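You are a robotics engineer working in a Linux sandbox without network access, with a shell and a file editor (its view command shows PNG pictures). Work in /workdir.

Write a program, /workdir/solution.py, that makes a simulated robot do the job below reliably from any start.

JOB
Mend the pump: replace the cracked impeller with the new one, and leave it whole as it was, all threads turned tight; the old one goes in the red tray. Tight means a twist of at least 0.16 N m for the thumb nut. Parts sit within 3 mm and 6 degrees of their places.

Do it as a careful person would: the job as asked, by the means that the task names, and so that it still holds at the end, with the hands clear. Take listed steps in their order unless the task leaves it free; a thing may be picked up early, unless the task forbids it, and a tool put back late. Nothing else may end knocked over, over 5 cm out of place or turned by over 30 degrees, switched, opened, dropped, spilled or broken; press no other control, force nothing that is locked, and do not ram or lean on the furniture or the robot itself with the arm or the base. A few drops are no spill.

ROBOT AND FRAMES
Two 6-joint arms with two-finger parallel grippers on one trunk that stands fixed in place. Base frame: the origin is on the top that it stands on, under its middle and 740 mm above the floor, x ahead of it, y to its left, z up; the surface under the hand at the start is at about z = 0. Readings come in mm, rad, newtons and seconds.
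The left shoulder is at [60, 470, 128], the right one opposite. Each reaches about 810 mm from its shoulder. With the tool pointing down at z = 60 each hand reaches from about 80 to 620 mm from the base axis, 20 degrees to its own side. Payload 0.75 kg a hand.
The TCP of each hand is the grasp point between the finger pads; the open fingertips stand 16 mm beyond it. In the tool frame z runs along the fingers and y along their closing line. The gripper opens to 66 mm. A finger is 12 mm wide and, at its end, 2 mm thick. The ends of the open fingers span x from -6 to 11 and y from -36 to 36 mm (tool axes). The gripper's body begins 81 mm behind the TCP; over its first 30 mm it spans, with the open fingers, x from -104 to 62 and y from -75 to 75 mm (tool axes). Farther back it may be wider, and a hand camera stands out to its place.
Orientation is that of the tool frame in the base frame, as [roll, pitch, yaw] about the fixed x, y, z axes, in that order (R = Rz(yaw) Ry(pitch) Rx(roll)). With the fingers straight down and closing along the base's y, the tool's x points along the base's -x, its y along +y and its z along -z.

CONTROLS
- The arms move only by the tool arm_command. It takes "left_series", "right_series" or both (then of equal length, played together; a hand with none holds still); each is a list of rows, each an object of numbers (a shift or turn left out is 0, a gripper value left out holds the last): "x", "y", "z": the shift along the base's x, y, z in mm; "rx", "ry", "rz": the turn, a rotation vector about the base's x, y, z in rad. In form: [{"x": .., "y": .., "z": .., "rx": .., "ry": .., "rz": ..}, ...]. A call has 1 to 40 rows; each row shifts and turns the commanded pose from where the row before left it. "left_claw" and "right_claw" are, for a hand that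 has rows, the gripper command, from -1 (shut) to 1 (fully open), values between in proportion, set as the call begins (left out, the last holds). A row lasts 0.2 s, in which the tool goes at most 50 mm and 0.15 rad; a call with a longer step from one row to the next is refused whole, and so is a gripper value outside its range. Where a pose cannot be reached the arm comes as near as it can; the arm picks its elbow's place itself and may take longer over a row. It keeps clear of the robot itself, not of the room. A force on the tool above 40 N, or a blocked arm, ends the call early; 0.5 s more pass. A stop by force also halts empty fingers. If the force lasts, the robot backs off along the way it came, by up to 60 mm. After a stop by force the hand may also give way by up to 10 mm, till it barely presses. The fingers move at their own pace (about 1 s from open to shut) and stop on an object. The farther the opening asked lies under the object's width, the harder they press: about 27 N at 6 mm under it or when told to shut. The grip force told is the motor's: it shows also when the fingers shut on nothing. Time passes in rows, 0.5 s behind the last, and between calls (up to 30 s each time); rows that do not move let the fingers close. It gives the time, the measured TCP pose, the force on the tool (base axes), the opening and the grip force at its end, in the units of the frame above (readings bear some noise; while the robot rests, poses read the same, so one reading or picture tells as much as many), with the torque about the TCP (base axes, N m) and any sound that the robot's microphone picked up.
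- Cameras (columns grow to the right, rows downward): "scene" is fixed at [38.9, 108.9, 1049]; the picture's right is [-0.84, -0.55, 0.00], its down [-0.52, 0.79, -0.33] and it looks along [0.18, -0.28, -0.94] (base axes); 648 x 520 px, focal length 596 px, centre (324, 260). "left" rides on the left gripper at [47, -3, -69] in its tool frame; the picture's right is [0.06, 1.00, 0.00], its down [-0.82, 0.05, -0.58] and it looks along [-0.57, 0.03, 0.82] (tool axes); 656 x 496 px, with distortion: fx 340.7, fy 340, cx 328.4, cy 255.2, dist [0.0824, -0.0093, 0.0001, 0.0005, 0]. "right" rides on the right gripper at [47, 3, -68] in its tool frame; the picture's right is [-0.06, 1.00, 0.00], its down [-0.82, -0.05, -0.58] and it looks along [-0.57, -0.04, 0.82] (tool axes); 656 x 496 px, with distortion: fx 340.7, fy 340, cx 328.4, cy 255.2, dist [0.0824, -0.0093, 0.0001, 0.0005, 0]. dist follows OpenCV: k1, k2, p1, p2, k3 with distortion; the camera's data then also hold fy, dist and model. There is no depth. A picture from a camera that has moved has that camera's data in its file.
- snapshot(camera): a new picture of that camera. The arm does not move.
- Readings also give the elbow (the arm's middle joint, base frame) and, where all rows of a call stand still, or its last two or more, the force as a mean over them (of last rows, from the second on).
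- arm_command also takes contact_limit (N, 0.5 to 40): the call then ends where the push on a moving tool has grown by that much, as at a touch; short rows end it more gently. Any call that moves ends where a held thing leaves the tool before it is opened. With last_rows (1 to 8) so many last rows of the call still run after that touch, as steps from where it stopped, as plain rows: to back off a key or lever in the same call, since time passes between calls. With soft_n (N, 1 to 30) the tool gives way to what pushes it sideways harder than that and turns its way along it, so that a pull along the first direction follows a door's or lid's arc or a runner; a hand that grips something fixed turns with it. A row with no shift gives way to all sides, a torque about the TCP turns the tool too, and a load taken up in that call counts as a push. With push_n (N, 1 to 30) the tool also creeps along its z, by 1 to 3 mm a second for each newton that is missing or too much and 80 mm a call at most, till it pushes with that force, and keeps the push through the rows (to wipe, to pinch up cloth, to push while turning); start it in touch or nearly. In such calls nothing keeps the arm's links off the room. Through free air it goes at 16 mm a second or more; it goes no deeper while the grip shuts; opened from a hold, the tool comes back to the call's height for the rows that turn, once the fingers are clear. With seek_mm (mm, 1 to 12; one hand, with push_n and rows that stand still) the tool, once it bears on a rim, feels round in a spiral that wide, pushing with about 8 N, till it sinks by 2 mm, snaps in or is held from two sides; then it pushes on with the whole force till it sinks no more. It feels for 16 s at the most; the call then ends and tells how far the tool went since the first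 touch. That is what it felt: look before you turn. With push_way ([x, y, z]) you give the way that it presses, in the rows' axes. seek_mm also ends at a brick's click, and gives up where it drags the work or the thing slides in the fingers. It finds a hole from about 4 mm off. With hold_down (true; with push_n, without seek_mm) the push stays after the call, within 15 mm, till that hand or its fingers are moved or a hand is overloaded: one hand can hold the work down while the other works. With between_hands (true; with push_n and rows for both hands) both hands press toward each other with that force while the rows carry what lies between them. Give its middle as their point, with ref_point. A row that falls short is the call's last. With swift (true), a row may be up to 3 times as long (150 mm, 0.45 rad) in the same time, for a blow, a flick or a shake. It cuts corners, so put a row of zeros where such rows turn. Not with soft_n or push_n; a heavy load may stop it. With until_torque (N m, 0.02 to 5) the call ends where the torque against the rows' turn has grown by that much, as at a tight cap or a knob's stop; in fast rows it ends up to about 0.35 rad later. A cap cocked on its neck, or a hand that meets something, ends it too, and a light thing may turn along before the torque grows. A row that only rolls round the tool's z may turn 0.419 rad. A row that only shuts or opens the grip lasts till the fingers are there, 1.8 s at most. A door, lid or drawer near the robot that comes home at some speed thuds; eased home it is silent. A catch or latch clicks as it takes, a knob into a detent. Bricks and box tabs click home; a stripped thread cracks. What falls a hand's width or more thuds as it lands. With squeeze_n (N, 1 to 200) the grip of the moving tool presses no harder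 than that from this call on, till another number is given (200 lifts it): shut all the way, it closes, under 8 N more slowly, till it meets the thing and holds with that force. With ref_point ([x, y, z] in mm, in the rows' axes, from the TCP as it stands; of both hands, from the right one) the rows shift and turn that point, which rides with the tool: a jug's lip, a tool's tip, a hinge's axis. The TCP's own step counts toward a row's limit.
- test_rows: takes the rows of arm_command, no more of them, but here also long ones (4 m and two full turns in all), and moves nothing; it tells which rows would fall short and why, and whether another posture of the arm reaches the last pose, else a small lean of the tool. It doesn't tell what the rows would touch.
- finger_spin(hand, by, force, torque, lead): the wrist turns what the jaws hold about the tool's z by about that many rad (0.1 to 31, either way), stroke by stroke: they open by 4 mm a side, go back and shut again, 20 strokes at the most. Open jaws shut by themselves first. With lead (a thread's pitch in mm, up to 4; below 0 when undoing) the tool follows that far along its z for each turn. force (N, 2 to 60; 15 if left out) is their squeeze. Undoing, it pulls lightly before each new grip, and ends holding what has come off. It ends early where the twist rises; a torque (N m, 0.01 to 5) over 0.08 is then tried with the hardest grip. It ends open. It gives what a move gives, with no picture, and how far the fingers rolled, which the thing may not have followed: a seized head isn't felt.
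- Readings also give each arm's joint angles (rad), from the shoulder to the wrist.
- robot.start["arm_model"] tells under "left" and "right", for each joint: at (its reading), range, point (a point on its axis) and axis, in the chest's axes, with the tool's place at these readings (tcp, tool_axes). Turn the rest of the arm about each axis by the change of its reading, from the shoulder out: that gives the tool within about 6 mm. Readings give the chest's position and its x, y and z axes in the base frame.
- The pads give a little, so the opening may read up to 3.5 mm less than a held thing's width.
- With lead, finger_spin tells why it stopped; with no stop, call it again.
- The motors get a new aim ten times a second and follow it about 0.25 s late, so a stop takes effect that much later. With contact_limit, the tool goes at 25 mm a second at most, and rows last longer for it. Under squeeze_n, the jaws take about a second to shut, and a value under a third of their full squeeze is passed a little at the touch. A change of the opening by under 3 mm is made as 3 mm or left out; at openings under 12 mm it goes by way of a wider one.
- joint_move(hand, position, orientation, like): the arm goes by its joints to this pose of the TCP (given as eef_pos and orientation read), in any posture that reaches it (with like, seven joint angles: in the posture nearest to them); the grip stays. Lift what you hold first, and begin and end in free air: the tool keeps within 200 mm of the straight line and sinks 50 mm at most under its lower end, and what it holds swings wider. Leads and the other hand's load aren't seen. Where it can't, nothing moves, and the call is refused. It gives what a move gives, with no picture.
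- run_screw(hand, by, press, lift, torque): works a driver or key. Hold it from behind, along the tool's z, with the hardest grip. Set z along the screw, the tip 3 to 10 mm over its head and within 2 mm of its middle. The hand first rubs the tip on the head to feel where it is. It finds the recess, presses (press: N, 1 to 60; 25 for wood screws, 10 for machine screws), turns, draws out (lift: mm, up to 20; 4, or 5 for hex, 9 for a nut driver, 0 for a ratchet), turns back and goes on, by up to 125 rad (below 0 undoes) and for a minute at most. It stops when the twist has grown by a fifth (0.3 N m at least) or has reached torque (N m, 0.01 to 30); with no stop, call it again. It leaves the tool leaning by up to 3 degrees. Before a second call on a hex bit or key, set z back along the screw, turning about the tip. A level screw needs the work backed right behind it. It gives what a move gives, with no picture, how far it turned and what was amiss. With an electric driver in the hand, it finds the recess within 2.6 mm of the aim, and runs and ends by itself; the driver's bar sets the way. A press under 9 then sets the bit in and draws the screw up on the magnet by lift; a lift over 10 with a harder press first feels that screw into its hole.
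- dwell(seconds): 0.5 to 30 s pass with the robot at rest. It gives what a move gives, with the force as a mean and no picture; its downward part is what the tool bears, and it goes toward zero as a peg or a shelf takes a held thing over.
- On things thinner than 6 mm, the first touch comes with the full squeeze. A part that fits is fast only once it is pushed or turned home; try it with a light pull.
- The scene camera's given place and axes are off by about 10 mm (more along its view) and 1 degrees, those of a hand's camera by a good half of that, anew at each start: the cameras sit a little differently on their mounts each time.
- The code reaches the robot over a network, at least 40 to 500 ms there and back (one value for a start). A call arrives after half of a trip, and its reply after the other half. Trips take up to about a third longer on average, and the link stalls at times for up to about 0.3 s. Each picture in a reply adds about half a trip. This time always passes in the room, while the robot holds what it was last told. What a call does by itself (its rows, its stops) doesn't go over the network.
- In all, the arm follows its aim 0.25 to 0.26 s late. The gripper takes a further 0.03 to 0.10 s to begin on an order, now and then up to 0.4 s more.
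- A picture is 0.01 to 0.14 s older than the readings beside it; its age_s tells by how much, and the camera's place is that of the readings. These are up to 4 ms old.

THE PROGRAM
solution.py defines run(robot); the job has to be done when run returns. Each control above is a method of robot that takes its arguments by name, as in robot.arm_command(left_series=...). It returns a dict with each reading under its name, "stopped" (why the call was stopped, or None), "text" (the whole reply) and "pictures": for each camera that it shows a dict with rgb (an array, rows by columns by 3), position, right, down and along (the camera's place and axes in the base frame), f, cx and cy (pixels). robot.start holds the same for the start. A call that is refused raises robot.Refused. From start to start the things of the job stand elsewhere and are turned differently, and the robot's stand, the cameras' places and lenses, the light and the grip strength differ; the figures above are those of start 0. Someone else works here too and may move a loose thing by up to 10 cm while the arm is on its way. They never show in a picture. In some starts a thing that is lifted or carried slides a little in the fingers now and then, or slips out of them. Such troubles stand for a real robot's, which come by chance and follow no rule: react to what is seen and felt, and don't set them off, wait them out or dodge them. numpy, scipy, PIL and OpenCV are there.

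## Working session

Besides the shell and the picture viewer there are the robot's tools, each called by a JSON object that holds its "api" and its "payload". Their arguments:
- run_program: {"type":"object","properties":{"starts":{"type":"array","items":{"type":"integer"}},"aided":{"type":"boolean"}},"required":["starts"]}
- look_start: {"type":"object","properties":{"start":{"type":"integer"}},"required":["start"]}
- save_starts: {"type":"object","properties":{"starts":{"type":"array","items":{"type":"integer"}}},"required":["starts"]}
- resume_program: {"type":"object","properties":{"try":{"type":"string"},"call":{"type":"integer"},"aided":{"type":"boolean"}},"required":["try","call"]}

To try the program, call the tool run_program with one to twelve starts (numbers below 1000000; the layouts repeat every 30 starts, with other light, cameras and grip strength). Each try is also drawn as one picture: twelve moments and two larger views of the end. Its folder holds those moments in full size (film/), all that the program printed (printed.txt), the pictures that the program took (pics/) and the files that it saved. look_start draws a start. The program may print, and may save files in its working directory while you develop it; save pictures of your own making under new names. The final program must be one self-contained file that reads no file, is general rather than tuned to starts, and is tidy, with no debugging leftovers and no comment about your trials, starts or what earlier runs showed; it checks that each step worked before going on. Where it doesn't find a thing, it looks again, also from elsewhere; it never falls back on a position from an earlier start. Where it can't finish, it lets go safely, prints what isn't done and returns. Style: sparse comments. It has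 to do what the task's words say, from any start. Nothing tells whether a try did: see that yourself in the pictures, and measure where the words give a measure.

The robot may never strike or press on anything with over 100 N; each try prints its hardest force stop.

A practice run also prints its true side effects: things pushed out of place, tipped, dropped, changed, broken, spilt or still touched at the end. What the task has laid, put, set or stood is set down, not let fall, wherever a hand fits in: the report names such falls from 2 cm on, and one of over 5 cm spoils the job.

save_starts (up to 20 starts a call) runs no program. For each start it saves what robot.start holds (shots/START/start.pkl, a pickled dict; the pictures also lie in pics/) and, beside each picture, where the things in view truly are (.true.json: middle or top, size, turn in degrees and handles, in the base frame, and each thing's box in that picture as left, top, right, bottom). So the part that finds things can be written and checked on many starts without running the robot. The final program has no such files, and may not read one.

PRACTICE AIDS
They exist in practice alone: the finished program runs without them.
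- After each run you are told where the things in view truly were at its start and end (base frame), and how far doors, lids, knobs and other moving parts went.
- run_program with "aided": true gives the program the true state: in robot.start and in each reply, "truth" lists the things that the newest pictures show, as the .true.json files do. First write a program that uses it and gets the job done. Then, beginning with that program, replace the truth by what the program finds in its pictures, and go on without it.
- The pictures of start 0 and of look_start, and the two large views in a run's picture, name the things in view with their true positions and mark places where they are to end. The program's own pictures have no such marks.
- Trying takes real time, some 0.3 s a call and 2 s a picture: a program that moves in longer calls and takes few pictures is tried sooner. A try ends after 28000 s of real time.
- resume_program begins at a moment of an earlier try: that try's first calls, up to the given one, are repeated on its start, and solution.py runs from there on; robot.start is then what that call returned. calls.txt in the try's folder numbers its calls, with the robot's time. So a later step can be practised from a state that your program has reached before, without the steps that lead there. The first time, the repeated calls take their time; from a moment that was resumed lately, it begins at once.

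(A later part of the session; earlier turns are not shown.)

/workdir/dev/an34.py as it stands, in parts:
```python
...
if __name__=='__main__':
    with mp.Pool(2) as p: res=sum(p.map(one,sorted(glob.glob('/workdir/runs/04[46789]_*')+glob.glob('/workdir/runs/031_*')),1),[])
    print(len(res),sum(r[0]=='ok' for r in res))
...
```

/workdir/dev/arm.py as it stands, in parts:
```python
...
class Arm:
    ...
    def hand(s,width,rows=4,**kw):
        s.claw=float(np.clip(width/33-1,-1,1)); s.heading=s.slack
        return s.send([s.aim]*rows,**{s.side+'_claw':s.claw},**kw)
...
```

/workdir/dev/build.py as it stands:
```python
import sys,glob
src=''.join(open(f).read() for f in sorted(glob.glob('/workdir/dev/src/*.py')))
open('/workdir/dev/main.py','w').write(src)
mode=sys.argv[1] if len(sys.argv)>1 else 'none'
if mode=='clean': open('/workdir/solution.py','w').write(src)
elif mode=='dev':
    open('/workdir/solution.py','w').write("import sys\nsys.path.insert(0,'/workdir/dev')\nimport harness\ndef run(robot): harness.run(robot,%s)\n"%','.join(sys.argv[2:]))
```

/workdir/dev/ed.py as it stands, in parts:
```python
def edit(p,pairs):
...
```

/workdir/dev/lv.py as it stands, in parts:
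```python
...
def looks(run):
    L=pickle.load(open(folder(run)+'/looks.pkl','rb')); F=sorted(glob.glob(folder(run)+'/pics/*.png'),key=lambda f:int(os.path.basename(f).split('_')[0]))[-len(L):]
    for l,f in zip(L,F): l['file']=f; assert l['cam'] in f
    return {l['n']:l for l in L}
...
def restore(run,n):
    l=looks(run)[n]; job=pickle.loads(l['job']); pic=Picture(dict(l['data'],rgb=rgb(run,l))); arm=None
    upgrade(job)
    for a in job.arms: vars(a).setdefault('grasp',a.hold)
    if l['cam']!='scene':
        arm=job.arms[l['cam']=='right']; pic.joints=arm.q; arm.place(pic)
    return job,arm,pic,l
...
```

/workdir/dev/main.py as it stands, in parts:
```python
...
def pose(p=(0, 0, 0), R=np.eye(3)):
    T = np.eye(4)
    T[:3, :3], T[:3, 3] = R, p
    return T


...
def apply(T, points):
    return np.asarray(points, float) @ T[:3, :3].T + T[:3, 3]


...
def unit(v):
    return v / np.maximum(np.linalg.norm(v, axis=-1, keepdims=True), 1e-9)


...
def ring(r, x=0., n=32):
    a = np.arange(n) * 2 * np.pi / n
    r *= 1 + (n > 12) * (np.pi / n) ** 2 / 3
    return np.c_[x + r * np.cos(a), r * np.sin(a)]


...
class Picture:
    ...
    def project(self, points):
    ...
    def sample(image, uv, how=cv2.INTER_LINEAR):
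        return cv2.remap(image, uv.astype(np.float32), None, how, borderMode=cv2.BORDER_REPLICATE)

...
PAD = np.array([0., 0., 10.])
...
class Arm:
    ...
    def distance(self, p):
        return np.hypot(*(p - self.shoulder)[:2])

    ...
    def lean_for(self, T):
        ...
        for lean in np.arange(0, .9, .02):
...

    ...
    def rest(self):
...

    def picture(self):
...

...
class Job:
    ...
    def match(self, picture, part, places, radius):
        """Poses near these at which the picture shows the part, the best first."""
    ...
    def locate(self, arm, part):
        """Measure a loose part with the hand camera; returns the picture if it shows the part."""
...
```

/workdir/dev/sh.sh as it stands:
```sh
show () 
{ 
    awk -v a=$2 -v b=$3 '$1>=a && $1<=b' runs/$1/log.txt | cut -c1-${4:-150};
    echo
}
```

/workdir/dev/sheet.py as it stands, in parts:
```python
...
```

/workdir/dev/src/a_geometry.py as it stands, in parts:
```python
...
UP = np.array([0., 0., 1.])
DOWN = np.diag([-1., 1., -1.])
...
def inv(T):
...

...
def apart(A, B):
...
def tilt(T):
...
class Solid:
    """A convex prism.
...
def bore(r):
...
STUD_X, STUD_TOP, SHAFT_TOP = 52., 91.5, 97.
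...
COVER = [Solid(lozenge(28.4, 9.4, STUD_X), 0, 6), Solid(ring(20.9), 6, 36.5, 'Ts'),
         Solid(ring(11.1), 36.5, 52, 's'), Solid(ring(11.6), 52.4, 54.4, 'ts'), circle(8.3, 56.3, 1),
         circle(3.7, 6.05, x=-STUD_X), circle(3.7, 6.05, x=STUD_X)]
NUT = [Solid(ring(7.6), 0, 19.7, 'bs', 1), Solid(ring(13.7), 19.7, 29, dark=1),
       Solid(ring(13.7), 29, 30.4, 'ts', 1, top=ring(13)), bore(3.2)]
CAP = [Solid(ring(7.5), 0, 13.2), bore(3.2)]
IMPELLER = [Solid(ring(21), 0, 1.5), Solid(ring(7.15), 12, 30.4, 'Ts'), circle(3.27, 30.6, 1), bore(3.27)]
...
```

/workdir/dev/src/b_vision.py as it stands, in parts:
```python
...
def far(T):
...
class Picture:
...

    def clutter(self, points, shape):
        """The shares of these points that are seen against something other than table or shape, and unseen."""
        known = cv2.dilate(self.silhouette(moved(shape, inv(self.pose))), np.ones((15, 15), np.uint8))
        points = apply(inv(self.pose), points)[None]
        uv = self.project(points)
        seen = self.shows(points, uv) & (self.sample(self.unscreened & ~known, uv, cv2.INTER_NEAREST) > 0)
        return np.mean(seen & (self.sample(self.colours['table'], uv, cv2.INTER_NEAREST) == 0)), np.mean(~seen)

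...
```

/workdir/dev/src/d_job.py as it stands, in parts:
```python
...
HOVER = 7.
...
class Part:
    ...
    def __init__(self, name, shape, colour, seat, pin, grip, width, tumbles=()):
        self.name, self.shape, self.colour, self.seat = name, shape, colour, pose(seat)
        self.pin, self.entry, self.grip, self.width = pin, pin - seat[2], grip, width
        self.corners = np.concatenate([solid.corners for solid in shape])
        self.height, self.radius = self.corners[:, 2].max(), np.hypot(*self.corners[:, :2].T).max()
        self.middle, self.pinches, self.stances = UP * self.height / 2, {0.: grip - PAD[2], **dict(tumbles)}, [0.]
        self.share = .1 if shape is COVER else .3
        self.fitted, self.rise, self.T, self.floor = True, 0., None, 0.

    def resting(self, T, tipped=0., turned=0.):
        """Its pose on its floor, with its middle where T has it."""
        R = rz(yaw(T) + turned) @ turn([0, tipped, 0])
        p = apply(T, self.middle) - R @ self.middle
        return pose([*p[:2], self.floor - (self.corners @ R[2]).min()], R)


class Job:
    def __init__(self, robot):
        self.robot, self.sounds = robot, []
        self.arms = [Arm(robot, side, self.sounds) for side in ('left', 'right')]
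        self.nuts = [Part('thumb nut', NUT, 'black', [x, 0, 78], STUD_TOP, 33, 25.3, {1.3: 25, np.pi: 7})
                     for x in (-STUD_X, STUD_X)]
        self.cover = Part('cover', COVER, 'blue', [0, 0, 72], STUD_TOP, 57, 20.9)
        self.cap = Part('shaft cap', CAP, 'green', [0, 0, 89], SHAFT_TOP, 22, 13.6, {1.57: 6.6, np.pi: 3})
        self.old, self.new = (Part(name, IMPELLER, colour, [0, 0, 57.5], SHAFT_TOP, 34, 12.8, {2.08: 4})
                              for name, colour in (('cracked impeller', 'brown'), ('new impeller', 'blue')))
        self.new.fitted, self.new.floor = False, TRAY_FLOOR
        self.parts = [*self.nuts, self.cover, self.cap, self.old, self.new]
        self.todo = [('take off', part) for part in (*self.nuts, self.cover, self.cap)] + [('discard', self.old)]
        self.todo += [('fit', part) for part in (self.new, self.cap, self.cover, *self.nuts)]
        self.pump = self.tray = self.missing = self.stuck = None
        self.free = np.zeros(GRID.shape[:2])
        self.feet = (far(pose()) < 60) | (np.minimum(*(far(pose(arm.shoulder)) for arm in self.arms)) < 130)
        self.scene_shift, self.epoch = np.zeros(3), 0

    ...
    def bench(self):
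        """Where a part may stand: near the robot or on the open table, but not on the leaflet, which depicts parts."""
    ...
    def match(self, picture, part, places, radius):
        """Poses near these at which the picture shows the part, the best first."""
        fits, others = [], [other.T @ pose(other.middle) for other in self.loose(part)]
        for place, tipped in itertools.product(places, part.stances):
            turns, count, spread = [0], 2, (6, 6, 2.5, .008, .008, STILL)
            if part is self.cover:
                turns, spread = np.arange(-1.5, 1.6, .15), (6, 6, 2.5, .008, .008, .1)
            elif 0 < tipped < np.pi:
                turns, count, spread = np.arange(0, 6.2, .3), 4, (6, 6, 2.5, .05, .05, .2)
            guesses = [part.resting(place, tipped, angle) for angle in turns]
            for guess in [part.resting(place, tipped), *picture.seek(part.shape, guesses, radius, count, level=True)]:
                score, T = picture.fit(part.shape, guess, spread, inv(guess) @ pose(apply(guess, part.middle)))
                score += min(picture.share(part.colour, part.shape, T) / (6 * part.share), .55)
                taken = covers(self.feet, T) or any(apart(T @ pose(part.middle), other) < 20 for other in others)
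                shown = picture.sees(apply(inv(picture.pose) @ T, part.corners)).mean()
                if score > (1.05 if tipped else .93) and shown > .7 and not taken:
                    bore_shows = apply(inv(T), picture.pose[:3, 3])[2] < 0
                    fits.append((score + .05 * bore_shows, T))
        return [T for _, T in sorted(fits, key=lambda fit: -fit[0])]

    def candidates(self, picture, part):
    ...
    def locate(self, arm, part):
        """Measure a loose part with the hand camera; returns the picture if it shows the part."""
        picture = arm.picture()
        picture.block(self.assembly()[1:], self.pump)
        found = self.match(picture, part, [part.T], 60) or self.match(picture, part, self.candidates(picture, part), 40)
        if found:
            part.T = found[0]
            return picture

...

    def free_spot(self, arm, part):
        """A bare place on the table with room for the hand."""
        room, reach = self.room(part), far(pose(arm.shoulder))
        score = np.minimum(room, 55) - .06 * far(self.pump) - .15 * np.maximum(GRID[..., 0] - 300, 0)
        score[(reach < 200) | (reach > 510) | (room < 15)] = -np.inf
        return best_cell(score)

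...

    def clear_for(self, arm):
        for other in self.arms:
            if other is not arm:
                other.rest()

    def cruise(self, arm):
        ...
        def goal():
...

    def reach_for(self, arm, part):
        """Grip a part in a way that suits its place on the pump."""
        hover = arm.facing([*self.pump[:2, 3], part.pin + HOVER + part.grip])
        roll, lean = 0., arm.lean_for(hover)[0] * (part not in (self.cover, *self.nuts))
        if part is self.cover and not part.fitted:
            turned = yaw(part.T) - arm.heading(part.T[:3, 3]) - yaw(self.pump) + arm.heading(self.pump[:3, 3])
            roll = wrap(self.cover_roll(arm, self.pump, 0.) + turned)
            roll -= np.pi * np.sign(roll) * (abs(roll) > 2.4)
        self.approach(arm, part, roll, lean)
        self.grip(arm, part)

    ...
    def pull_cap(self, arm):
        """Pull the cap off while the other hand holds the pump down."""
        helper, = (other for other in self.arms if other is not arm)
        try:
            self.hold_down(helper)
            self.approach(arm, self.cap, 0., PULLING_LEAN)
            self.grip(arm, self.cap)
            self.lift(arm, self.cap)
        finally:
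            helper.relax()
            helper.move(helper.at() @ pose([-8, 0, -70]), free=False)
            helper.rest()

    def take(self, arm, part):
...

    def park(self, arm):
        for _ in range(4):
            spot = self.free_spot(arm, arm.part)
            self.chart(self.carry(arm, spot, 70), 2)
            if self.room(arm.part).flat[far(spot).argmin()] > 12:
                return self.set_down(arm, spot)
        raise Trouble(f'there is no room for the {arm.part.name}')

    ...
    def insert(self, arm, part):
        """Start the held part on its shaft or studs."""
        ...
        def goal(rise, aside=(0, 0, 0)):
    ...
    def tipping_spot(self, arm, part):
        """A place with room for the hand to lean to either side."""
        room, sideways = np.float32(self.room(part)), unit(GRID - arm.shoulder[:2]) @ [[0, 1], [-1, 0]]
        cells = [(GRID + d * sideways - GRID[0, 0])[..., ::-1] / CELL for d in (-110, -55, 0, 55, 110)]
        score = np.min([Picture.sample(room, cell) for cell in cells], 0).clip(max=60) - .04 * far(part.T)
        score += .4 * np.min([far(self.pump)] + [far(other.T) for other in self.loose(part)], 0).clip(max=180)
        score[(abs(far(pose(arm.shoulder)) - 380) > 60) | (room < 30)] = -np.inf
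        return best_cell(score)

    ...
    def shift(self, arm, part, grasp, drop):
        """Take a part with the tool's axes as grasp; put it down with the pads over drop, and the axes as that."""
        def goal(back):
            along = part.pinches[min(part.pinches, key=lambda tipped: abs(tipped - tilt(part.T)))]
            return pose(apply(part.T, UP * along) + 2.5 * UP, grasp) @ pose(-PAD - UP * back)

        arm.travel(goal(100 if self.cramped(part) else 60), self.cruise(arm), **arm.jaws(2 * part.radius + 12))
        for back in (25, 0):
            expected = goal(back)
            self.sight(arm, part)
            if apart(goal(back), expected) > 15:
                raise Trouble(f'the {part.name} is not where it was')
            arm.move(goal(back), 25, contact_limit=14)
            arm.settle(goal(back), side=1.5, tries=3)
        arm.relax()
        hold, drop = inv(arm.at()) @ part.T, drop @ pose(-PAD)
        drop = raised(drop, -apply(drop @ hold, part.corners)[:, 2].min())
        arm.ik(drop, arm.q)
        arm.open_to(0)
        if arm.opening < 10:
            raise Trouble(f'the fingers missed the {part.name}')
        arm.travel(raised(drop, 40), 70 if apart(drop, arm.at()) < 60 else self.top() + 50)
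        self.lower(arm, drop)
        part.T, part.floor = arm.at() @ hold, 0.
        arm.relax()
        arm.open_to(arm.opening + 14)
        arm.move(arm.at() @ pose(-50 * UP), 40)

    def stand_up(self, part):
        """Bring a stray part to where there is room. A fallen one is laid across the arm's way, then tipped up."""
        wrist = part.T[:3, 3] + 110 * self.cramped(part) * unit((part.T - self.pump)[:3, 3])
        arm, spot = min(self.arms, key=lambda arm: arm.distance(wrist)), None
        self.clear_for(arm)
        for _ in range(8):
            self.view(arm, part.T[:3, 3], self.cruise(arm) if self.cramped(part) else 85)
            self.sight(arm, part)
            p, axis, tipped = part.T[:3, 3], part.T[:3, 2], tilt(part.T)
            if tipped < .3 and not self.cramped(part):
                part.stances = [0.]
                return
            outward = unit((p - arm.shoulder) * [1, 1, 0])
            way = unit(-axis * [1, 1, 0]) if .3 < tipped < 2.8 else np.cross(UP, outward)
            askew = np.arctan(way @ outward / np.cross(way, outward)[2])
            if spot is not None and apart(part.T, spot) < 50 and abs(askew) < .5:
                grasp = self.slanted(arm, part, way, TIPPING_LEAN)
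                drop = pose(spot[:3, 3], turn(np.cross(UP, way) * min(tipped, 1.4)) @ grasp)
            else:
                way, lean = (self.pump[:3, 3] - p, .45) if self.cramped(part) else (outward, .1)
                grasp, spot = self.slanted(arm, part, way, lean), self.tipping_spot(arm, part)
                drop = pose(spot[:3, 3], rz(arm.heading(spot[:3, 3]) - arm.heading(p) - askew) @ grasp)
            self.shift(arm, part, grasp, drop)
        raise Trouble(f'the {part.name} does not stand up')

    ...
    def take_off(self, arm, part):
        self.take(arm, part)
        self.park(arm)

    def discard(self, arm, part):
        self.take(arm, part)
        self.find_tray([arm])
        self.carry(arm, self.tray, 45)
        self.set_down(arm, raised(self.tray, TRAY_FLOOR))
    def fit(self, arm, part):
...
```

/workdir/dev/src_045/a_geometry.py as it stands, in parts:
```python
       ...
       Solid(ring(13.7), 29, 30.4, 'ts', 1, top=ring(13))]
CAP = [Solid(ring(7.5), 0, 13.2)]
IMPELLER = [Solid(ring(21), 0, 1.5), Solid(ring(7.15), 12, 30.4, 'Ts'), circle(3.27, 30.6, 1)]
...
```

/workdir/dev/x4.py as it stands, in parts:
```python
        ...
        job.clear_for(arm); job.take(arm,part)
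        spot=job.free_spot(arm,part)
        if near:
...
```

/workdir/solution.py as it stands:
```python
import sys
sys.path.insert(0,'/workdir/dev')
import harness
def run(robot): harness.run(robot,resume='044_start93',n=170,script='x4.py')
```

```bash
cd /workdir; . dev/sh.sh; show 050_start93 300 453 160 | grep -E "match|##|!!" ; show 050_start93 466 514 160| grep -E "match|##|!!"; show 050_start93 600 632 160
```

```text
304  562    match shaft cap [500.2 468.9   8.1] yaw 93 tilt 91 sc 0.95 share 0.89 shaft_c[505,479,7]/-5/87
306  568    match shaft cap [499.3 479.2   5.2] yaw -89 tilt 88 sc 0.93 share 0.85 shaft_c[505,479,7]/-5/87
308  572    match shaft cap [499.6 478.7   4.9] yaw -88 tilt 87 sc 0.93 share 0.86 shaft_c[505,479,7]/-5/87
323  598    match shaft cap [500.6 483.2  11.7] yaw -97 tilt 180 sc 0.98 share 0.81 
325  604    match shaft cap [499.4 483.9   0.3] yaw -97 tilt 0 sc 1.00 share 0.85 
328  607    match shaft cap [499.5 483.    0.7] yaw -97 tilt 0 sc 1.00 share 0.83 
340  631    match shaft cap [499.4 468.2   7.3] yaw 92 tilt 91 sc 0.86 share 0.88 shaft_c[503,478,7]/-5/87
342  636    match shaft cap [497.7 479.6   5.4] yaw -89 tilt 88 sc 0.98 share 0.84 shaft_c[503,478,7]/-5/87
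344  640    match shaft cap [497.8 478.5   5.2] yaw -88 tilt 87 sc 0.98 share 0.85 shaft_c[503,478,7]/-5/87
356  663    match shaft cap [499.2 482.5  11.8] yaw -31 tilt 180 sc 0.95 share 0.82 shaft_c[503,486,7]/68/180
358  669    match shaft cap [498.1 483.7   0.2] yaw -31 tilt 0 sc 1.00 share 0.85 shaft_c[503,486,7]/68/180
360  672    match shaft cap [498.4 482.5   0.5] yaw -31 tilt 0 sc 0.95 share 0.84 shaft_c[503,486,7]/68/180
372  696    match shaft cap [500.6 469.6   7.6] yaw 91 tilt 90 sc 0.97 share 0.84 shaft_c[505,479,7]/-5/87
374  701    match shaft cap [499.2 480.3   5.7] yaw -88 tilt 88 sc 1.00 share 0.83 shaft_c[505,479,7]/-5/87
376  704    match shaft cap [499.4 479.4   5.2] yaw -89 tilt 87 sc 0.95 share 0.86 shaft_c[505,479,7]/-5/87
389  727 ## trouble the shaft cap does not stand up
397  746    match shaft cap [499.5 482.6  12.8] yaw 106 tilt 180 sc 1.00 share 0.71 
399  748    match shaft cap [499.9 481.7  11.6] yaw 140 tilt 180 sc 0.95 share 0.81 
401  751    match shaft cap [500.  481.5  11.5] yaw -90 tilt 180 sc 0.91 share 0.80 
403  754    match shaft cap [500.4 481.2  11.6] yaw 135 tilt 180 sc 0.94 share 0.87 
415  773    match shaft cap [499.  480.2  11.8] yaw 7 tilt 180 sc 0.95 share 0.79 shaft_c[502,484,7]/68/180
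417  778    match shaft cap [497.7 480.7   0.4] yaw 7 tilt 0 sc 1.00 share 0.85 shaft_c[502,484,7]/68/180
419  781    match shaft cap [498.1 479.   14.4] yaw 159 tilt 180 sc 0.93 share 0.85 shaft_c[502,484,7]/68/180
432  806    match shaft cap [502.2 485.    8.8] yaw -84 tilt 92 sc 0.78 share 0.85 shaft_c[507,481,7]/-5/87
434  812    match shaft cap [501.8 485.1   6.6] yaw -87 tilt 89 sc 0.97 share 0.86 shaft_c[507,481,7]/-5/87
436  815    match shaft cap [502.  486.4   6.4] yaw -87 tilt 89 sc 0.97 share 0.84 shaft_c[507,481,7]/-5/87
453  842    match shaft cap [501.4 478.2  -1.3] yaw -84 tilt 0 sc 0.93 share 0.82 shaft_c[505,481,7]/-61/0
453  842 ## after cap [501.4 478.2  -1.3] shaft_c[505,481,7]/-61/0
466  867 ## dropped n0 [263.3 111. ] thumb_n[321,-12,13]/-164/90 thumb_n[436,395,16]/-64/0
474  876    match thumb nut NONE thumb_n[321,-12,13]/-164/90 thumb_n[436,395,16]/-64/0
474  876    match thumb nut [317.2 -32.    7.2] yaw 108 tilt 76 sc 0.62 share 0.95 thumb_n[321,-12,13]/-164/90 thumb_n[436,395,16]/-64/0
477  883    match thumb nut NONE thumb_n[321,-12,13]/-164/90 thumb_n[436,395,16]/-64/0
477  883    match thumb nut [320.4 -35.1   7.9] yaw 113 tilt 74 sc 0.58 share 1.00 thumb_n[321,-12,13]/-164/90 thumb_n[436,395,16]/-64/0
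479  888    match thumb nut [317.7 -31.6   8.4] yaw 109 tilt 75 sc 0.54 share 0.98 thumb_n[321,-12,13]/-164/90 thumb_n[436,395,16]/-64/0
484  893    match thumb nut [317.3 -32.3  10.6] yaw 108 tilt 77 sc 0.50 share 0.98 thumb_n[321,-12,13]/-164/90 thumb_n[436,395,16]/-64/0
497  917    match thumb nut [ 385.9 -322.4    8.6] yaw 128 tilt 75 sc 0.87 share 0.98 thumb_n[378,-305,13]/-152/90 thumb_n[436,395,16]/-64/0
499  923    match thumb nut [ 380.7 -323.6    8.7] yaw 122 tilt 75 sc 0.89 share 0.97 thumb_n[378,-305,13]/-152/90 thumb_n[436,395,16]/-64/0
501  926    match thumb nut [ 387.4 -317.4    8.4] yaw 141 tilt 74 sc 0.64 share 0.94 thumb_n[378,-305,13]/-152/90 thumb_n[436,395,16]/-64/0
514  949    match thumb nut [ 368.8 -301.9    1.4] yaw 130 tilt 0 sc 0.86 share 0.97 thumb_n[372,-296,16]/-65/0 thumb_n[436,395,16]/-64/0
514  949 ## after n0 [ 368.8 -301.9    1.4] thumb_n[372,-296,16]/-65/0 thumb_n[436,395,16]/-64/0
600 1076    travel [196.1  49.9 173.6] err [-1.3 -0.3  4.2 -0.7 -0.5 -0.2] push -0.9
601 1076    check_hold sc 0.76 hold [ 0.3  0.1 56.6] tilt -0.4 op 20.8 pump_co[206,56,140]/-48/1
601 1076    look l sc 0.79 [194.9  49.3  -2.5] yaw -49.4 tilt 0.0 tcp [197.5  50.2 169.5] drain_p[208,59,49]/-48/0
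602 1077    move [194.9  49.7 152.6] err [-2.1 -0.2  0.8 -0.3  0.2  0.2] push -0.2
603 1078    settle 1 [-2.3 -0.5  0.8 -0.3  0.2  0.2] -> [-0.7 -0.1  0.9 -0.2  0.2  0.3]
604 1078    check_hold sc 0.79 hold [ 0.3  0.1 56.7] tilt -0.4 op 20.8 pump_co[204,55,122]/-49/1
604 1078    look l sc 0.77 [194.7  49.3  -2.2] yaw -49.5 tilt 0.0 tcp [195.4  49.8 151.9] drain_p[208,59,49]/-48/0
605 1079    settle 1 [-0.9 -0.2  1.2 -0.2  0.2  0.3] -> [-0.6 -0.4  0.7 -0.2  0.3  0.3]
606 1079    check_hold sc 0.77 hold [ 0.3  0.1 56.7] tilt -0.4 op 20.8 pump_co[204,55,123]/-49/1
606 1079    look l sc 0.77 [194.9  49.4  -2.3] yaw -49.5 tilt 0.0 tcp [194.9  50.  152.3] drain_p[208,59,49]/-48/0
607 1081    dip 8.4 z 144.6 push 0.5 op 20.8
608 1082    dip 3.0 z 141.6 push 1.9 op 20.8
609 1083    dip 3.0 z 139.0 push 0.3 op 20.8
610 1083    check_hold sc 0.77 hold [ 0.3  0.1 56.7] tilt -0.3 op 20.8 pump_co[203,55,109]/-49/1
610 1083    look l sc 0.79 [195.   49.2  -2. ] yaw -49.4 tilt 0.0 tcp [195.   49.7 139. ] drain_p[208,59,49]/-48/0
610 1083   push_home
610 1083    held_rise 12.3
610 1083    held_rise 12.3
611 1084    move [195.   49.7 126.7] err [ 0.3  0.6 -2.9  0.2  0.2  0.2] push 9.4
611 1084    held_rise 2.9
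611 1084   release
614 1089    move [195.1  49.1 154.8] err [ 0.3 -0.4  1.1  0.1 -0.1 -0.1] push -2.0
615 1089    look l sc 0.72 [195.   49.3   0.2] yaw -49.5 tilt 0.1 tcp [194.9  49.6 153.7] drain_p[208,59,49]/-48/0
615 1089    measure cover sc 0.75 -0.35 believed 0.00 pump_co[204,55,100]/-49/0
615 1089 == fit thumb nut
616 1091   approach
617 1094    travel [ 368.8 -301.9  102.9] err [ 1.1 -0.9  0.1 -0.  -0.3  0.2] push 2.5
618 1094    match thumb nut [ 369.1 -302.1    0.4] yaw 130 tilt 0 sc 0.82 share 0.97 thumb_n[372,-296,16]/-65/0 thumb_n[436,395,16]/-64/0
618 1094    roomy 0
619 1097    move [ 369.1 -302.    57.4] err [-0.5  0.9 -0.4  0.   0.4 -0. ] push 1.8
620 1099    move [ 369.1 -302.    33.4] err [ 0.8 -1.3  0.6 -0.  -0.2 -0. ] push 1.4
621 1099    match thumb nut [ 368.9 -302.4    1.1] yaw 130 tilt 0 sc 0.82 share 0.99 thumb_n[372,-296,16]/-65/0 thumb_n[436,395,16]/-64/0
623 1101    settle 2 [ 0.6 -1.7  1.2 -0.  -0.2 -0.1] -> [-0.2  0.4 -0.  -0.2 -0.2  0.4]
624 1102   grip
625 1103   lift
626 1105    move [ 369.4 -302.5   59.1] err [-0.4 -0.3 -0.2  0.  -0.1  0.2] push -2.2
627 1105    check_hold sc 0.82 hold [ 0.  -0.1 33.2] tilt 0.3 op 25.5 thumb_n[372,-296,41]/-65/0 thumb_n[436,395,16]/-64/0
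627 1105   insert
628 1114    travel [161.2  89.4 149.9] err [-2.   0.7  2.9  0.4  0.  -0. ] push -2.5
629 1114    check_hold sc 0.82 hold [ 0.1 -0.1 33.1] tilt 0.2 op 25.5 thumb_n[174,101,130]/-15/14 thumb_n[436,395,16]/-64/0
629 1114    look r sc 0.77 [194.2  46.9   0.4] yaw -48.4 tilt 0.0 tcp [162.9  88.7 146.9] drain_p[208,59,49]/-48/0
629 1114 ## Trouble: the right hand cannot reach [160.  86. 125.].
629 1114   recover
629 1114   back_off
631 1116    move [162.6  87.9 175.3] err [ 0.3 -0.2  6.1  0.4 -0.1  0. ] push 1.5
631 1116   find_pump
632 1119    travel [181.5  -1.5 250. ] err [-1.  -0.5  2.4  0.5  0.1  0.2] push -3.5
```

```bash
cd /workdir/dev; python lv.py 50.93 4 .5 194 196 198 217 269 271 290 306 477 479 484 501
```

```text
(no output)
```

View /workdir/dev/a.png

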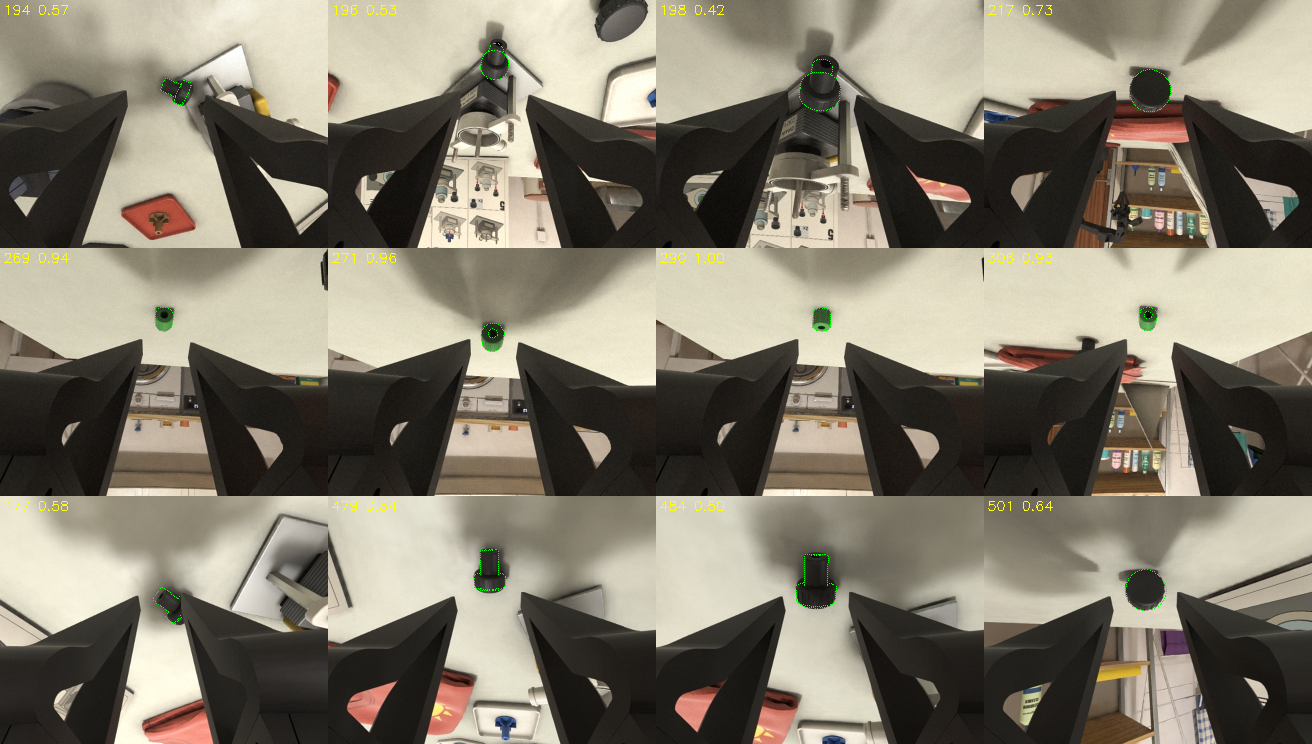

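```bash
cd /workdir; cat runs/04[6-9]_start93/log.txt runs/050_start93/log.txt | grep -E "match" | grep -oE "(thumb_n|new_imp|shaft_c|pump_co)\[[-0-9,]+\]/[-0-9]+/[0-9]+" | awk -F'[],/[]' '{print $1, "z="$4, "tilt="$7}' | sort | uniq -c
```

```text
     18 new_imp z=14 tilt=120
     13 new_imp z=16 tilt=0
      8 new_imp z=20 tilt=0
      2 pump_co z=28 tilt=0
     27 shaft_c z=7 tilt=0
     15 shaft_c z=7 tilt=180
     40 shaft_c z=7 tilt=87
     11 shaft_c z=7 tilt=90
     11 thumb_n z=12 tilt=72
     33 thumb_n z=13 tilt=90
    118 thumb_n z=16 tilt=0
     41 thumb_n z=16 tilt=180
      5 thumb_n z=20 tilt=90
```

```bash
cd /workdir/dev; cat > an35.py <<'EOF'
# brightness of the cap's visible end: middle against ring, with the truth of which end it is
import sys,re,glob
from lv import *
for d in sorted(glob.glob('/workdir/runs/04[6-9]_*')+glob.glob('/workdir/runs/050_*')+glob.glob('/workdir/runs/044_start9*')):
    run='%d.%s'%(int(d.split('/')[-1][:3]),d.split('start')[-1]); done=set(); out=[]
    for line in open(d+'/log.txt'):
        m=re.match(r'\s*(\d+)\s+\d+\s+match shaft cap \[',line)
        if not m or int(m[1]) not in looks(run) or m[1] in done: continue
        n=int(m[1]); done.add(m[1]); job,arm,pic,l=restore(run,n)
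        if arm is None: continue
        arm.picture=lambda:pic; cap=job.cap; st=len(cap.stances)
        if not job.locate(arm,cap): continue
        T=cap.T; facing=unit(apply(inv(T),pic.pose[:3,3])-cap.middle)[2]
        z=cap.height*(facing>0)
        def tone(r): return np.median(pic.sample(pic.tone,pic.project(apply(inv(pic.pose)@T,np.c_[ring(r),np.full(32,z)]))[None])[0,:,1])
        truth=[t for t in l['truth'] if 'shaft' in t['name'] and 'tilt' in t]
        out.append('%d f%.2f d%.2f t%s'%(n,abs(facing),tone(1.)-tone(5.4),int(truth[0]['tilt']) if truth else '?'))
    print(run,' | '.join(out))
EOF
python an35.py
```

```text
44.90 147 f0.93 d0.04 t0 | 215 f0.95 d0.02 t0 | 218 f0.87 d0.05 t0
44.91 147 f0.92 d-0.01 t0 | 231 f0.95 d-0.01 t0 | 234 f0.84 d-0.02 t0
44.93 146 f0.93 d0.00 t0 | 205 f0.96 d-0.01 t0 | 208 f0.88 d-0.01 t0
44.98 147 f0.93 d-0.00 t0 | 199 f0.97 d-0.01 t0 | 202 f0.88 d0.04 t0Traceback (most recent call last):
  File "/workdir/dev/an35.py", line 12, in <module>
    if not job.locate(arm,cap): continue
           ~~~~~~~~~~^^^^^^^^^
  File "/workdir/dev/main.py", line 1008, in locate
    found = self.match(picture, part, [part.T], 60) or self.match(picture, part, self.candidates(picture, part), 40)
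                                                                                 ~~~~~~~~~~~~~~~^^^^^^^^^^^^^^^
  File "/workdir/dev/main.py", line 1000, in candidates
    places, bench = [pose([*p[:2], part.floor], rz(yaw(last))) for p in places], self.bench()
                                                                                 ~~~~~~~~~~^^
  File "/workdir/dev/main.py", line 853, in bench
    free = cv2.morphologyEx(np.uint8(self.free >= 0), cv2.MORPH_OPEN, disc(14))
                                     ^^^^^^^^^^^^^^
TypeError: '>=' not supported between instances of 'NoneType' and 'int'
```

```bash
cd /workdir/dev; sed -i 's/arm.picture=lambda:pic; cap=job.cap/job.free=np.zeros(GRID.shape[:2]); arm.picture=lambda:pic; cap=job.cap/' an35.py; python an35.py | tail -5
```

```text
46.93 216 f0.96 d-0.02 t0 | 219 f0.89 d-0.00 t0 | 228 f0.93 d-0.00 t0 | 230 f0.96 d0.03 t0 | 233 f0.88 d0.03 t0 | 246 f0.96 d-0.00 t0 | 249 f0.88 d0.02 t0
47.93 259 f0.95 d-0.01 t0 | 261 f0.96 d-0.01 t0 | 264 f0.88 d0.00 t0 | 285 f0.91 d-0.02 t0
48.93 227 f0.96 d-0.02 t0 | 230 f0.88 d0.02 t0 | 246 f0.52 d-0.00 t90 | 248 f0.14 d-0.01 t90 | 250 f0.34 d-0.03 t90 | 252 f0.45 d-0.02 t90 | 265 f0.32 d-0.45 t90 | 267 f0.37 d-0.42 t90 | 269 f0.45 d-0.37 t90 | 280 f0.31 d-0.01 t87 | 282 f0.39 d0.02 t87 | 284 f0.47 d-0.00 t87 | 296 f0.37 d0.01 t87 | 306 f0.31 d-0.02 t87 | 308 f0.38 d-0.01 t87 | 310 f0.42 d0.01 t87 | 312 f0.49 d0.03 t87 | 324 f0.37 d-0.01 t87 | 334 f0.32 d-0.02 t87 | 336 f0.37 d0.01 t87 | 338 f0.42 d0.01 t87 | 342 f0.49 d0.00 t87 | 354 f0.38 d-0.02 t87 | 364 f0.32 d-0.00 t87 | 366 f0.38 d-0.01 t87 | 368 f0.42 d0.00 t87 | 370 f0.50 d0.00 t87 | 383 f0.35 d-0.05 t90 | 385 f0.90 d0.01 t90 | 387 f0.93 d0.04 t90
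49.93 288 f0.96 d-0.00 t0 | 291 f0.88 d0.00 t0 | 311 f0.94 d-1.30 t180 | 313 f0.90 d-1.25 t180 | 315 f0.90 d-1.24 t180 | 317 f0.86 d-1.13 t180 | 328 f0.91 d-1.04 t? | 330 f0.45 d-1.14 t? | 332 f0.40 d-1.05 t? | 344 f0.02 d0.00 t87 | 346 f0.90 d0.01 t87 | 348 f0.94 d0.02 t87 | 364 f0.91 d-0.01 t0
50.93 230 f0.96 d-0.01 t0 | 233 f0.89 d0.01 t0 | 249 f0.24 d-0.23 t87 | 251 f0.35 d-0.41 t87 | 253 f0.65 d-0.67 t87 | 255 f0.76 d-0.52 t87 | 267 f0.04 d-0.00 t87 | 269 f0.88 d-0.82 t87 | 271 f0.90 d-0.45 t87 | 288 f0.92 d-0.89 t180 | 290 f0.48 d-1.08 t180 | 292 f0.42 d-0.95 t180 | 304 f0.08 d-0.03 t87 | 306 f0.86 d-0.75 t87 | 308 f0.90 d-0.58 t87 | 323 f0.92 d-0.88 t? | 325 f0.47 d-1.06 t? | 328 f0.41 d-0.96 t? | 340 f0.07 d0.01 t87 | 342 f0.87 d-0.74 t87 | 344 f0.90 d-0.62 t87 | 356 f0.92 d-0.88 t180 | 358 f0.47 d-1.09 t180 | 360 f0.42 d-0.96 t180 | 372 f0.07 d0.01 t87 | 374 f0.87 d-0.73 t87 | 376 f0.90 d-0.59 t87 | 397 f0.95 d-0.98 t? | 399 f0.92 d-0.80 t? | 401 f0.92 d-0.86 t? | 403 f0.88 d-0.80 t? | 415 f0.92 d-0.88 t180 | 417 f0.46 d-1.08 t180 | 419 f0.42 d-0.99 t180 | 432 f0.07 d-0.04 t87 | 434 f0.89 d0.01 t87 | 436 f0.92 d-0.03 t87 | 453 f0.92 d-0.00 t0 | 567 f0.96 d-0.00 t0 | 570 f0.88 d0.00 t0
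```

```bash
cd /workdir/dev; cat > /tmp/e.py <<'EOF'
from ed import edit
edit('a_geometry.py',[
('''CAP = [Solid(ring(7.5), 0, 13.2), bore(3.2)]''','''CAP = [Solid(ring(7.5), 0, 13.2)]'''),
])
edit('b_vision.py',[
('''    def clutter(self''','''    def brightness(self, points):
        return np.median(self.sample(self.tone, self.project(apply(inv(self.pose), points))[None])[..., 1])

    def clutter(self'''),
])
edit('d_job.py',[
('''STUD_TOP, 33, 25.3, {1.3: 25, np.pi: 7})
                     for x in (-STUD_X, STUD_X)]''','''STUD_TOP, 33, 25.3,
                          {1.26: 25, 1.57: 25, np.pi: 7}) for x in (-STUD_X, STUD_X)]'''),
('''    def resting(self, T,''','''    def stance(self):
        return min(self.pinches, key=lambda tipped: abs(tipped - tilt(self.T)))

    def resting(self, T,'''),
('''4, (6, 6, 2.5, .05, .05, .2)''','''4, (6, 6, 4, .05, .05, .2)'''),
('''                if score > (1.05 if tipped else .93) and shown > .7 and not taken:
                    bore_shows = apply(inv(T), picture.pose[:3, 3])[2] < 0
                    fits.append((score + .05 * bore_shows, T))
        return [T for _, T in sorted(fits, key=lambda fit: -fit[0])]
''','''                if score > (.93 if tipped == part.stances[0] else 1.05) and shown > .7 and not taken:
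                    fits.append((score, T))
        return [T for _, T in sorted(fits, key=lambda fit: -fit[0])]

    def orient_cap(self, picture, T):
        """The cap's ends differ only by the bore: go by the end in view, or else by how it lay before."""
        cap = self.cap
        facing = unit(apply(inv(T), picture.pose[:3, 3]) - cap.middle)[2]
        middle, rim = (picture.brightness(apply(T, np.c_[ring(r), np.full(32, cap.height * (facing > 0))]))
                       for r in (1., 5.4))
        right = (middle < rim - .2) == (facing < 0) if abs(facing) > .3 else T[:3, 2] @ cap.T[:3, 2] > 0
        return T if right else T @ pose(2 * cap.middle, DOWN)
'''),
('''            part.T = found[0]
''','''            part.T = self.orient_cap(picture, found[0]) if part is self.cap and any(part.stances) else found[0]
'''),
# spots
('''    def free_spot(self, arm, part):
        """A bare place on the table with room for the hand."""
        room, reach = self.room(part), far(pose(arm.shoulder))
''','''    def free_spot(self, arms, part):
        """A bare place on the table with room for the hand, within reach of these arms."""
        room, reach = self.room(part), np.max([far(pose(arm.shoulder)) for arm in arms], 0)
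'''),
('''(reach > 510) | (room < 15)]''','''(reach > (550 if arms[1:] else 510)) | (room < 15)]'''),
('''    def park(self, arm):
        for _ in range(4):
            spot = self.free_spot(arm, arm.part)''','''    def park(self, arm, *takers):
        for _ in range(4):
            spot = self.free_spot([arm, *takers], arm.part)'''),
('''    def clear_for(self, arm):
        for other in self.arms:
            if other is not arm:
                other.rest()
''','''    def other(self, arm):
        return self.arms[arm is self.arms[0]]

    def clear_for(self, arm):
        self.other(arm).rest()
'''),
('''        helper, = (other for other in self.arms if other is not arm)
''','''        helper = self.other(arm)
'''),
('''    def reach_for(self, arm, part):
        """Grip a part in a way that suits its place on the pump."""
        hover = arm.facing([*self.pump[:2, 3], part.pin + HOVER + part.grip])
        roll, lean = 0., arm.lean_for(hover)[0] * (part not in (self.cover, *self.nuts))
''','''    def seat_lean(self, arm, part):
        """How far the hand has to lean to hold a part over its seat."""
        return arm.lean_for(arm.facing(apply(self.pump @ part.seat, UP * (part.entry + HOVER + part.grip))))[0]

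    def reach_for(self, arm, part):
        """Grip a part in a way that suits its place on the pump."""
        roll, lean = 0., 0. if part.plumb else self.seat_lean(arm, part)
'''),
('''        self.share = .1 if shape is COVER else .3
''','''        self.share, self.plumb = .1 if shape is COVER else .3, shape is COVER or shape is NUT
'''),
('''            self.take(arm, part)
            self.insert(arm, part)
''','''            self.take(arm, part)
            if part.plumb and self.seat_lean(arm, part) > self.seat_lean(self.other(arm), part) + .03:
                self.park(arm, self.other(arm))
                arm.rest()
                return self.fit(self.other(arm), part)
            self.insert(arm, part)
'''),
('''        score[(abs(far(pose(arm.shoulder)) - 380) > 60) | (room < 30)] = -np.inf''',
 '''        score[(abs(far(pose(arm.shoulder)) - 385) > 85) | (room < 30) | ~self.bench()] = -np.inf'''),
('''            along = part.pinches[min(part.pinches, key=lambda tipped: abs(tipped - tilt(part.T)))]
            return pose(apply(part.T, UP * along) + 2.5 * UP, grasp) @ pose(-PAD - UP * back)

''','''            return pose(apply(part.T, UP * part.pinches[part.stance()]) + 2.5 * UP, grasp) @ pose(-PAD - UP * back)

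        axis, part.stances = part.T[:3, 2], [part.stance()]
'''),
('''            if apart(goal(back), expected) > 15:
''','''            if part.T[:3, 2] @ axis < 0:
                return
            if apart(goal(back), expected) > 15:
'''),
('''        arm, spot = min(self.arms, key=lambda arm: arm.distance(wrist)), None
        self.clear_for(arm)
        for _ in range(8):
''','''        seat, spot = (self.pump @ part.seat)[:3, 3], None
        arm = min(self.arms, key=lambda arm: arm.distance(seat) + 10 * max(arm.distance(wrist) - 550, 0))
        self.clear_for(arm)
        for _ in range(8):
            part.stances = list(part.pinches)
'''),
])
EOF
PYTHONPATH=. python /tmp/e.py; sed -i 's/job.free_spot(arm,part)/job.free_spot([arm],part)/' x4.py; grep -n "free_spot" *.py | grep -v "^main\|^solution_"; python build.py none; sed -i 's/04\[46789\]_\*/04[46789]_*'"'"')+glob.glob('"'"'\/workdir\/runs\/05*/' an34.py; python an34.py | cut -c1-200
```

```text
harness.py:74:    hook(Job,'free_spot',lambda s,r,*a:P('  spot',r[:2,3]))
x3.py:9:            spot=job.free_spot(arm,part)
x4.py:10:        spot=job.free_spot([arm],part)
616 584
none new impeller 31.112 173 NONE ['arm_for', 'search'] [334.0, 41.0, 19.0] [[240.0, 336.0, 20.0]]
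none new impeller 31.112 176 NONE ['arm_for', 'search'] [41.0, -53.0, 19.0] []
none new impeller 44.107 176 NONE ['approach', 'sight'] [225.0, 260.0, 21.0] [[190.0, 242.0, 20.0]]
none thumb nut 44.91 286 NONE ['approach', 'sight'] [279.0, 29.0, 14.0] [[271.0, -14.0, 16.0], [257.0, -70.0, 16.0]]
none thumb nut 44.91 295 NONE ['recover', 'search'] [432.0, -120.0, 15.0] [[271.0, -14.0, 16.0], [257.0, -70.0, 16.0]]
none thumb nut 44.91 297 NONE ['approach', 'sight'] [395.0, -199.0, 15.0] [[271.0, -14.0, 16.0], [257.0, -70.0, 16.0]]
none thumb nut 44.91 307 NONE ['recover', 'search'] [395.0, -199.0, 15.0] [[271.0, -14.0, 16.0], [257.0, -70.0, 16.0]]
tilt thumb nut 46.93 185 [ [] [123.0, 168.0, 15.0] [[132.0, 167.0, 16.0], [351.0, 88.0, 16.0]]
none thumb nut 46.93 214 NONE [] [388.0, 420.0, 15.0] [[132.0, 167.0, 16.0], [382.0, 359.0, 16.0]]
none new impeller 46.93 304 NONE [] [388.0, 512.0, 15.0] [[390.0, 412.0, 14.0]]
none thumb nut 47.93 192 NONE ['recover', 'search'] [135.0, 150.0, 11.0] [[104.0, 238.0, 16.0], [351.0, 88.0, 16.0]]
none thumb nut 47.93 202 NONE ['recover', 'search'] [-10.0, 33.0, 4.0] [[104.0, 238.0, 16.0], [351.0, 88.0, 16.0]]
none new impeller 47.93 308 NONE ['recover', 'search'] [81.0, 184.0, 7.0] [[26.0, 300.0, 14.0]]
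none thumb nut 49.93 194 [ ['stand_up', 'sight'] [192.0, 72.0, 15.0] [[101.0, 170.0, 16.0], [280.0, 212.0, 16.0]]
none thumb nut 49.93 196 NONE ['shift', 'sight'] [198.0, 72.0, 12.0] [[101.0, 170.0, 16.0], [280.0, 212.0, 16.0]]
none thumb nut 49.93 204 NONE ['recover', 'search'] [198.0, 72.0, 4.0] [[101.0, 170.0, 16.0], [280.0, 212.0, 16.0]]
none thumb nut 49.93 210 NONE ['stand_up', 'sight'] [94.0, 161.0, 16.0] [[101.0, 170.0, 16.0], [280.0, 212.0, 16.0]]
none thumb nut 49.93 220 NONE ['recover', 'search'] [158.0, 73.0, 4.0] [[101.0, 170.0, 16.0], [280.0, 212.0, 16.0]]
none thumb nut 49.93 233 NONE ['recover', 'search'] [128.0, -430.0, 4.0] [[101.0, 170.0, 16.0], [280.0, 212.0, 16.0]]
none shaft cap 49.93 307 NONE ['recover', 'search'] [110.0, 86.0, 5.0] [[65.0, -106.0, 7.0]]
false shaft cap 49.93 328 [ ['stand_up', 'sight'] [419.0, -519.0, 6.0] []
false shaft cap 49.93 330 [ ['shift', 'sight'] [418.0, -519.0, 9.0] []
false shaft cap 49.93 332 [ ['shift', 'sight'] [418.0, -520.0, 9.0] []
tilt thumb nut 49.93 388 [ ['recover', 'search'] [136.0, 136.0, 15.0] [[141.0, 141.0, 13.0]]
tilt thumb nut 50.93 198 [ ['shift', 'sight'] [130.0, 74.0, 14.0] [[101.0, 170.0, 16.0], [131.0, 79.0, 20.0]]
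false shaft cap 50.93 323 [ ['stand_up', 'sight'] [500.0, 483.0, 5.0] []
false shaft cap 50.93 325 [ ['shift', 'sight'] [499.0, 484.0, 7.0] []
false shaft cap 50.93 328 [ ['shift', 'sight'] [499.0, 483.0, 7.0] []
false shaft cap 50.93 397 [ ['recover', 'search'] [500.0, 483.0, 6.0] []
false shaft cap 50.93 399 [ ['stand_up', 'sight'] [500.0, 482.0, 5.0] []
false shaft cap 50.93 401 [ ['shift', 'sight'] [500.0, 481.0, 5.0] []
false shaft cap 50.93 403 [ ['shift', 'sight'] [500.0, 481.0, 5.0] []
```

```bash
cd /workdir/dev; python build.py dev resume=\'044_start93\' n=170 script=\'x4.py\'
```

```text
(no output)
```

{"api": "resume_program", "payload": {"try": "044_start93", "call": 170, "aided": true}}

```text
start 93: the program ran to its end; ended at 1145 s after 511 calls; force stops 0; side effects: none; picture: runs/051_start93/film.png
truly, at the start (base frame, mm): drain pump middle [207.0, 58.0, 49.0], turned -49.0 degrees; new impeller middle [206.0, 281.0, 20.0], turned -162.0 degrees; pump cover middle [203.0, 55.0, 100.0], turned -49.0 degrees; shaft cap middle [203.0, 55.0, 96.0], turned -49.0 degrees; thumb nut middle [169.0, 94.0, 93.0], turned -49.0 degrees; thumb nut middle [237.0, 15.0, 93.0], turned -49.0 degrees; red tray top [169.0, -221.0, 4.0], turned -51.0 degrees; small red t-shirt middle [396.0, 254.0, 11.0], its own corners (two of the hem, then the upper outer ends) [[505.0, 281.0, 12.0], [505.0, 207.0, 8.0], [426.0, 188.0, 9.0], [424.0, 319.0, 11.0]], the middle of its top edge [508.0, 259.0, 8.0], 27% lying open; spares tray middle [206.0, 281.0, 7.0], turned -72.0 degrees; red tray middle [169.0, -221.0, 7.0], turned -51.0 degrees; pump leaflet middle [555.0, -123.0, 133.0], turned -89.0 degrees
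truly, at the end (base frame, mm): drain pump middle [209.0, 57.0, 49.0], turned -46.0 degrees; new impeller middle [205.0, 54.0, 73.0], turned -112.0 degrees; pump cover middle [204.0, 53.0, 100.0], turned -46.0 degrees; shaft cap middle [205.0, 53.0, 96.0], turned 121.0 degrees; thumb nut middle [169.0, 91.0, 93.0], turned -180.0 degrees; thumb nut middle [241.0, 15.0, 93.0], turned 83.0 degrees; cracked impeller middle [167.0, -219.0, 20.0], turned -54.0 degrees; red tray top [169.0, -221.0, 4.0], turned -51.0 degrees; spares tray middle [206.0, 281.0, 7.0], turned -72.0 degrees; red tray middle [169.0, -221.0, 7.0], turned -51.0 degrees; small red t-shirt middle [396.0, 254.0, 11.0], its own corners (two of the hem, then the upper outer ends) [[505.0, 281.0, 12.0], [505.0, 207.0, 8.0], [426.0, 188.0, 9.0], [424.0, 319.0, 11.0]], the middle of its top edge [508.0, 259.0, 8.0], 27% lying open
184 dropped n1 [105.1  92.8] thumb_n[101,170,16]/-138/0 thumb_n[101,37,13]/39/90
225 after n1 [427.  391.1  -0.3] thumb_n[101,170,16]/-138/0 thumb_n[433,394,16]/166/0
241 dropped cap [162.7 142.2] shaft_c[197,106,14]/104/180
302 after cap [368.8 478.5  -0.8] shaft_c[373,481,7]/-168/0
316 dropped n0 [262.9 111.7] thumb_n[286,88,13]/-74/90 thumb_n[433,394,16]/166/0
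361 after n0 [352.1 394.8   0.3] thumb_n[356,398,16]/-96/0 thumb_n[433,394,16]/166/0
377 dropped new [ 80. 200.] new_imp[77,155,14]/-77/120
419 after new [430.5 472.5  -0.1] new_imp[434,476,16]/-63/0
567 Thumb nut tightened with 0.36 N m.
676 Thumb nut tightened with 0.37 N m.
681 end; real 1421 s, pictures 112 todo 0
```

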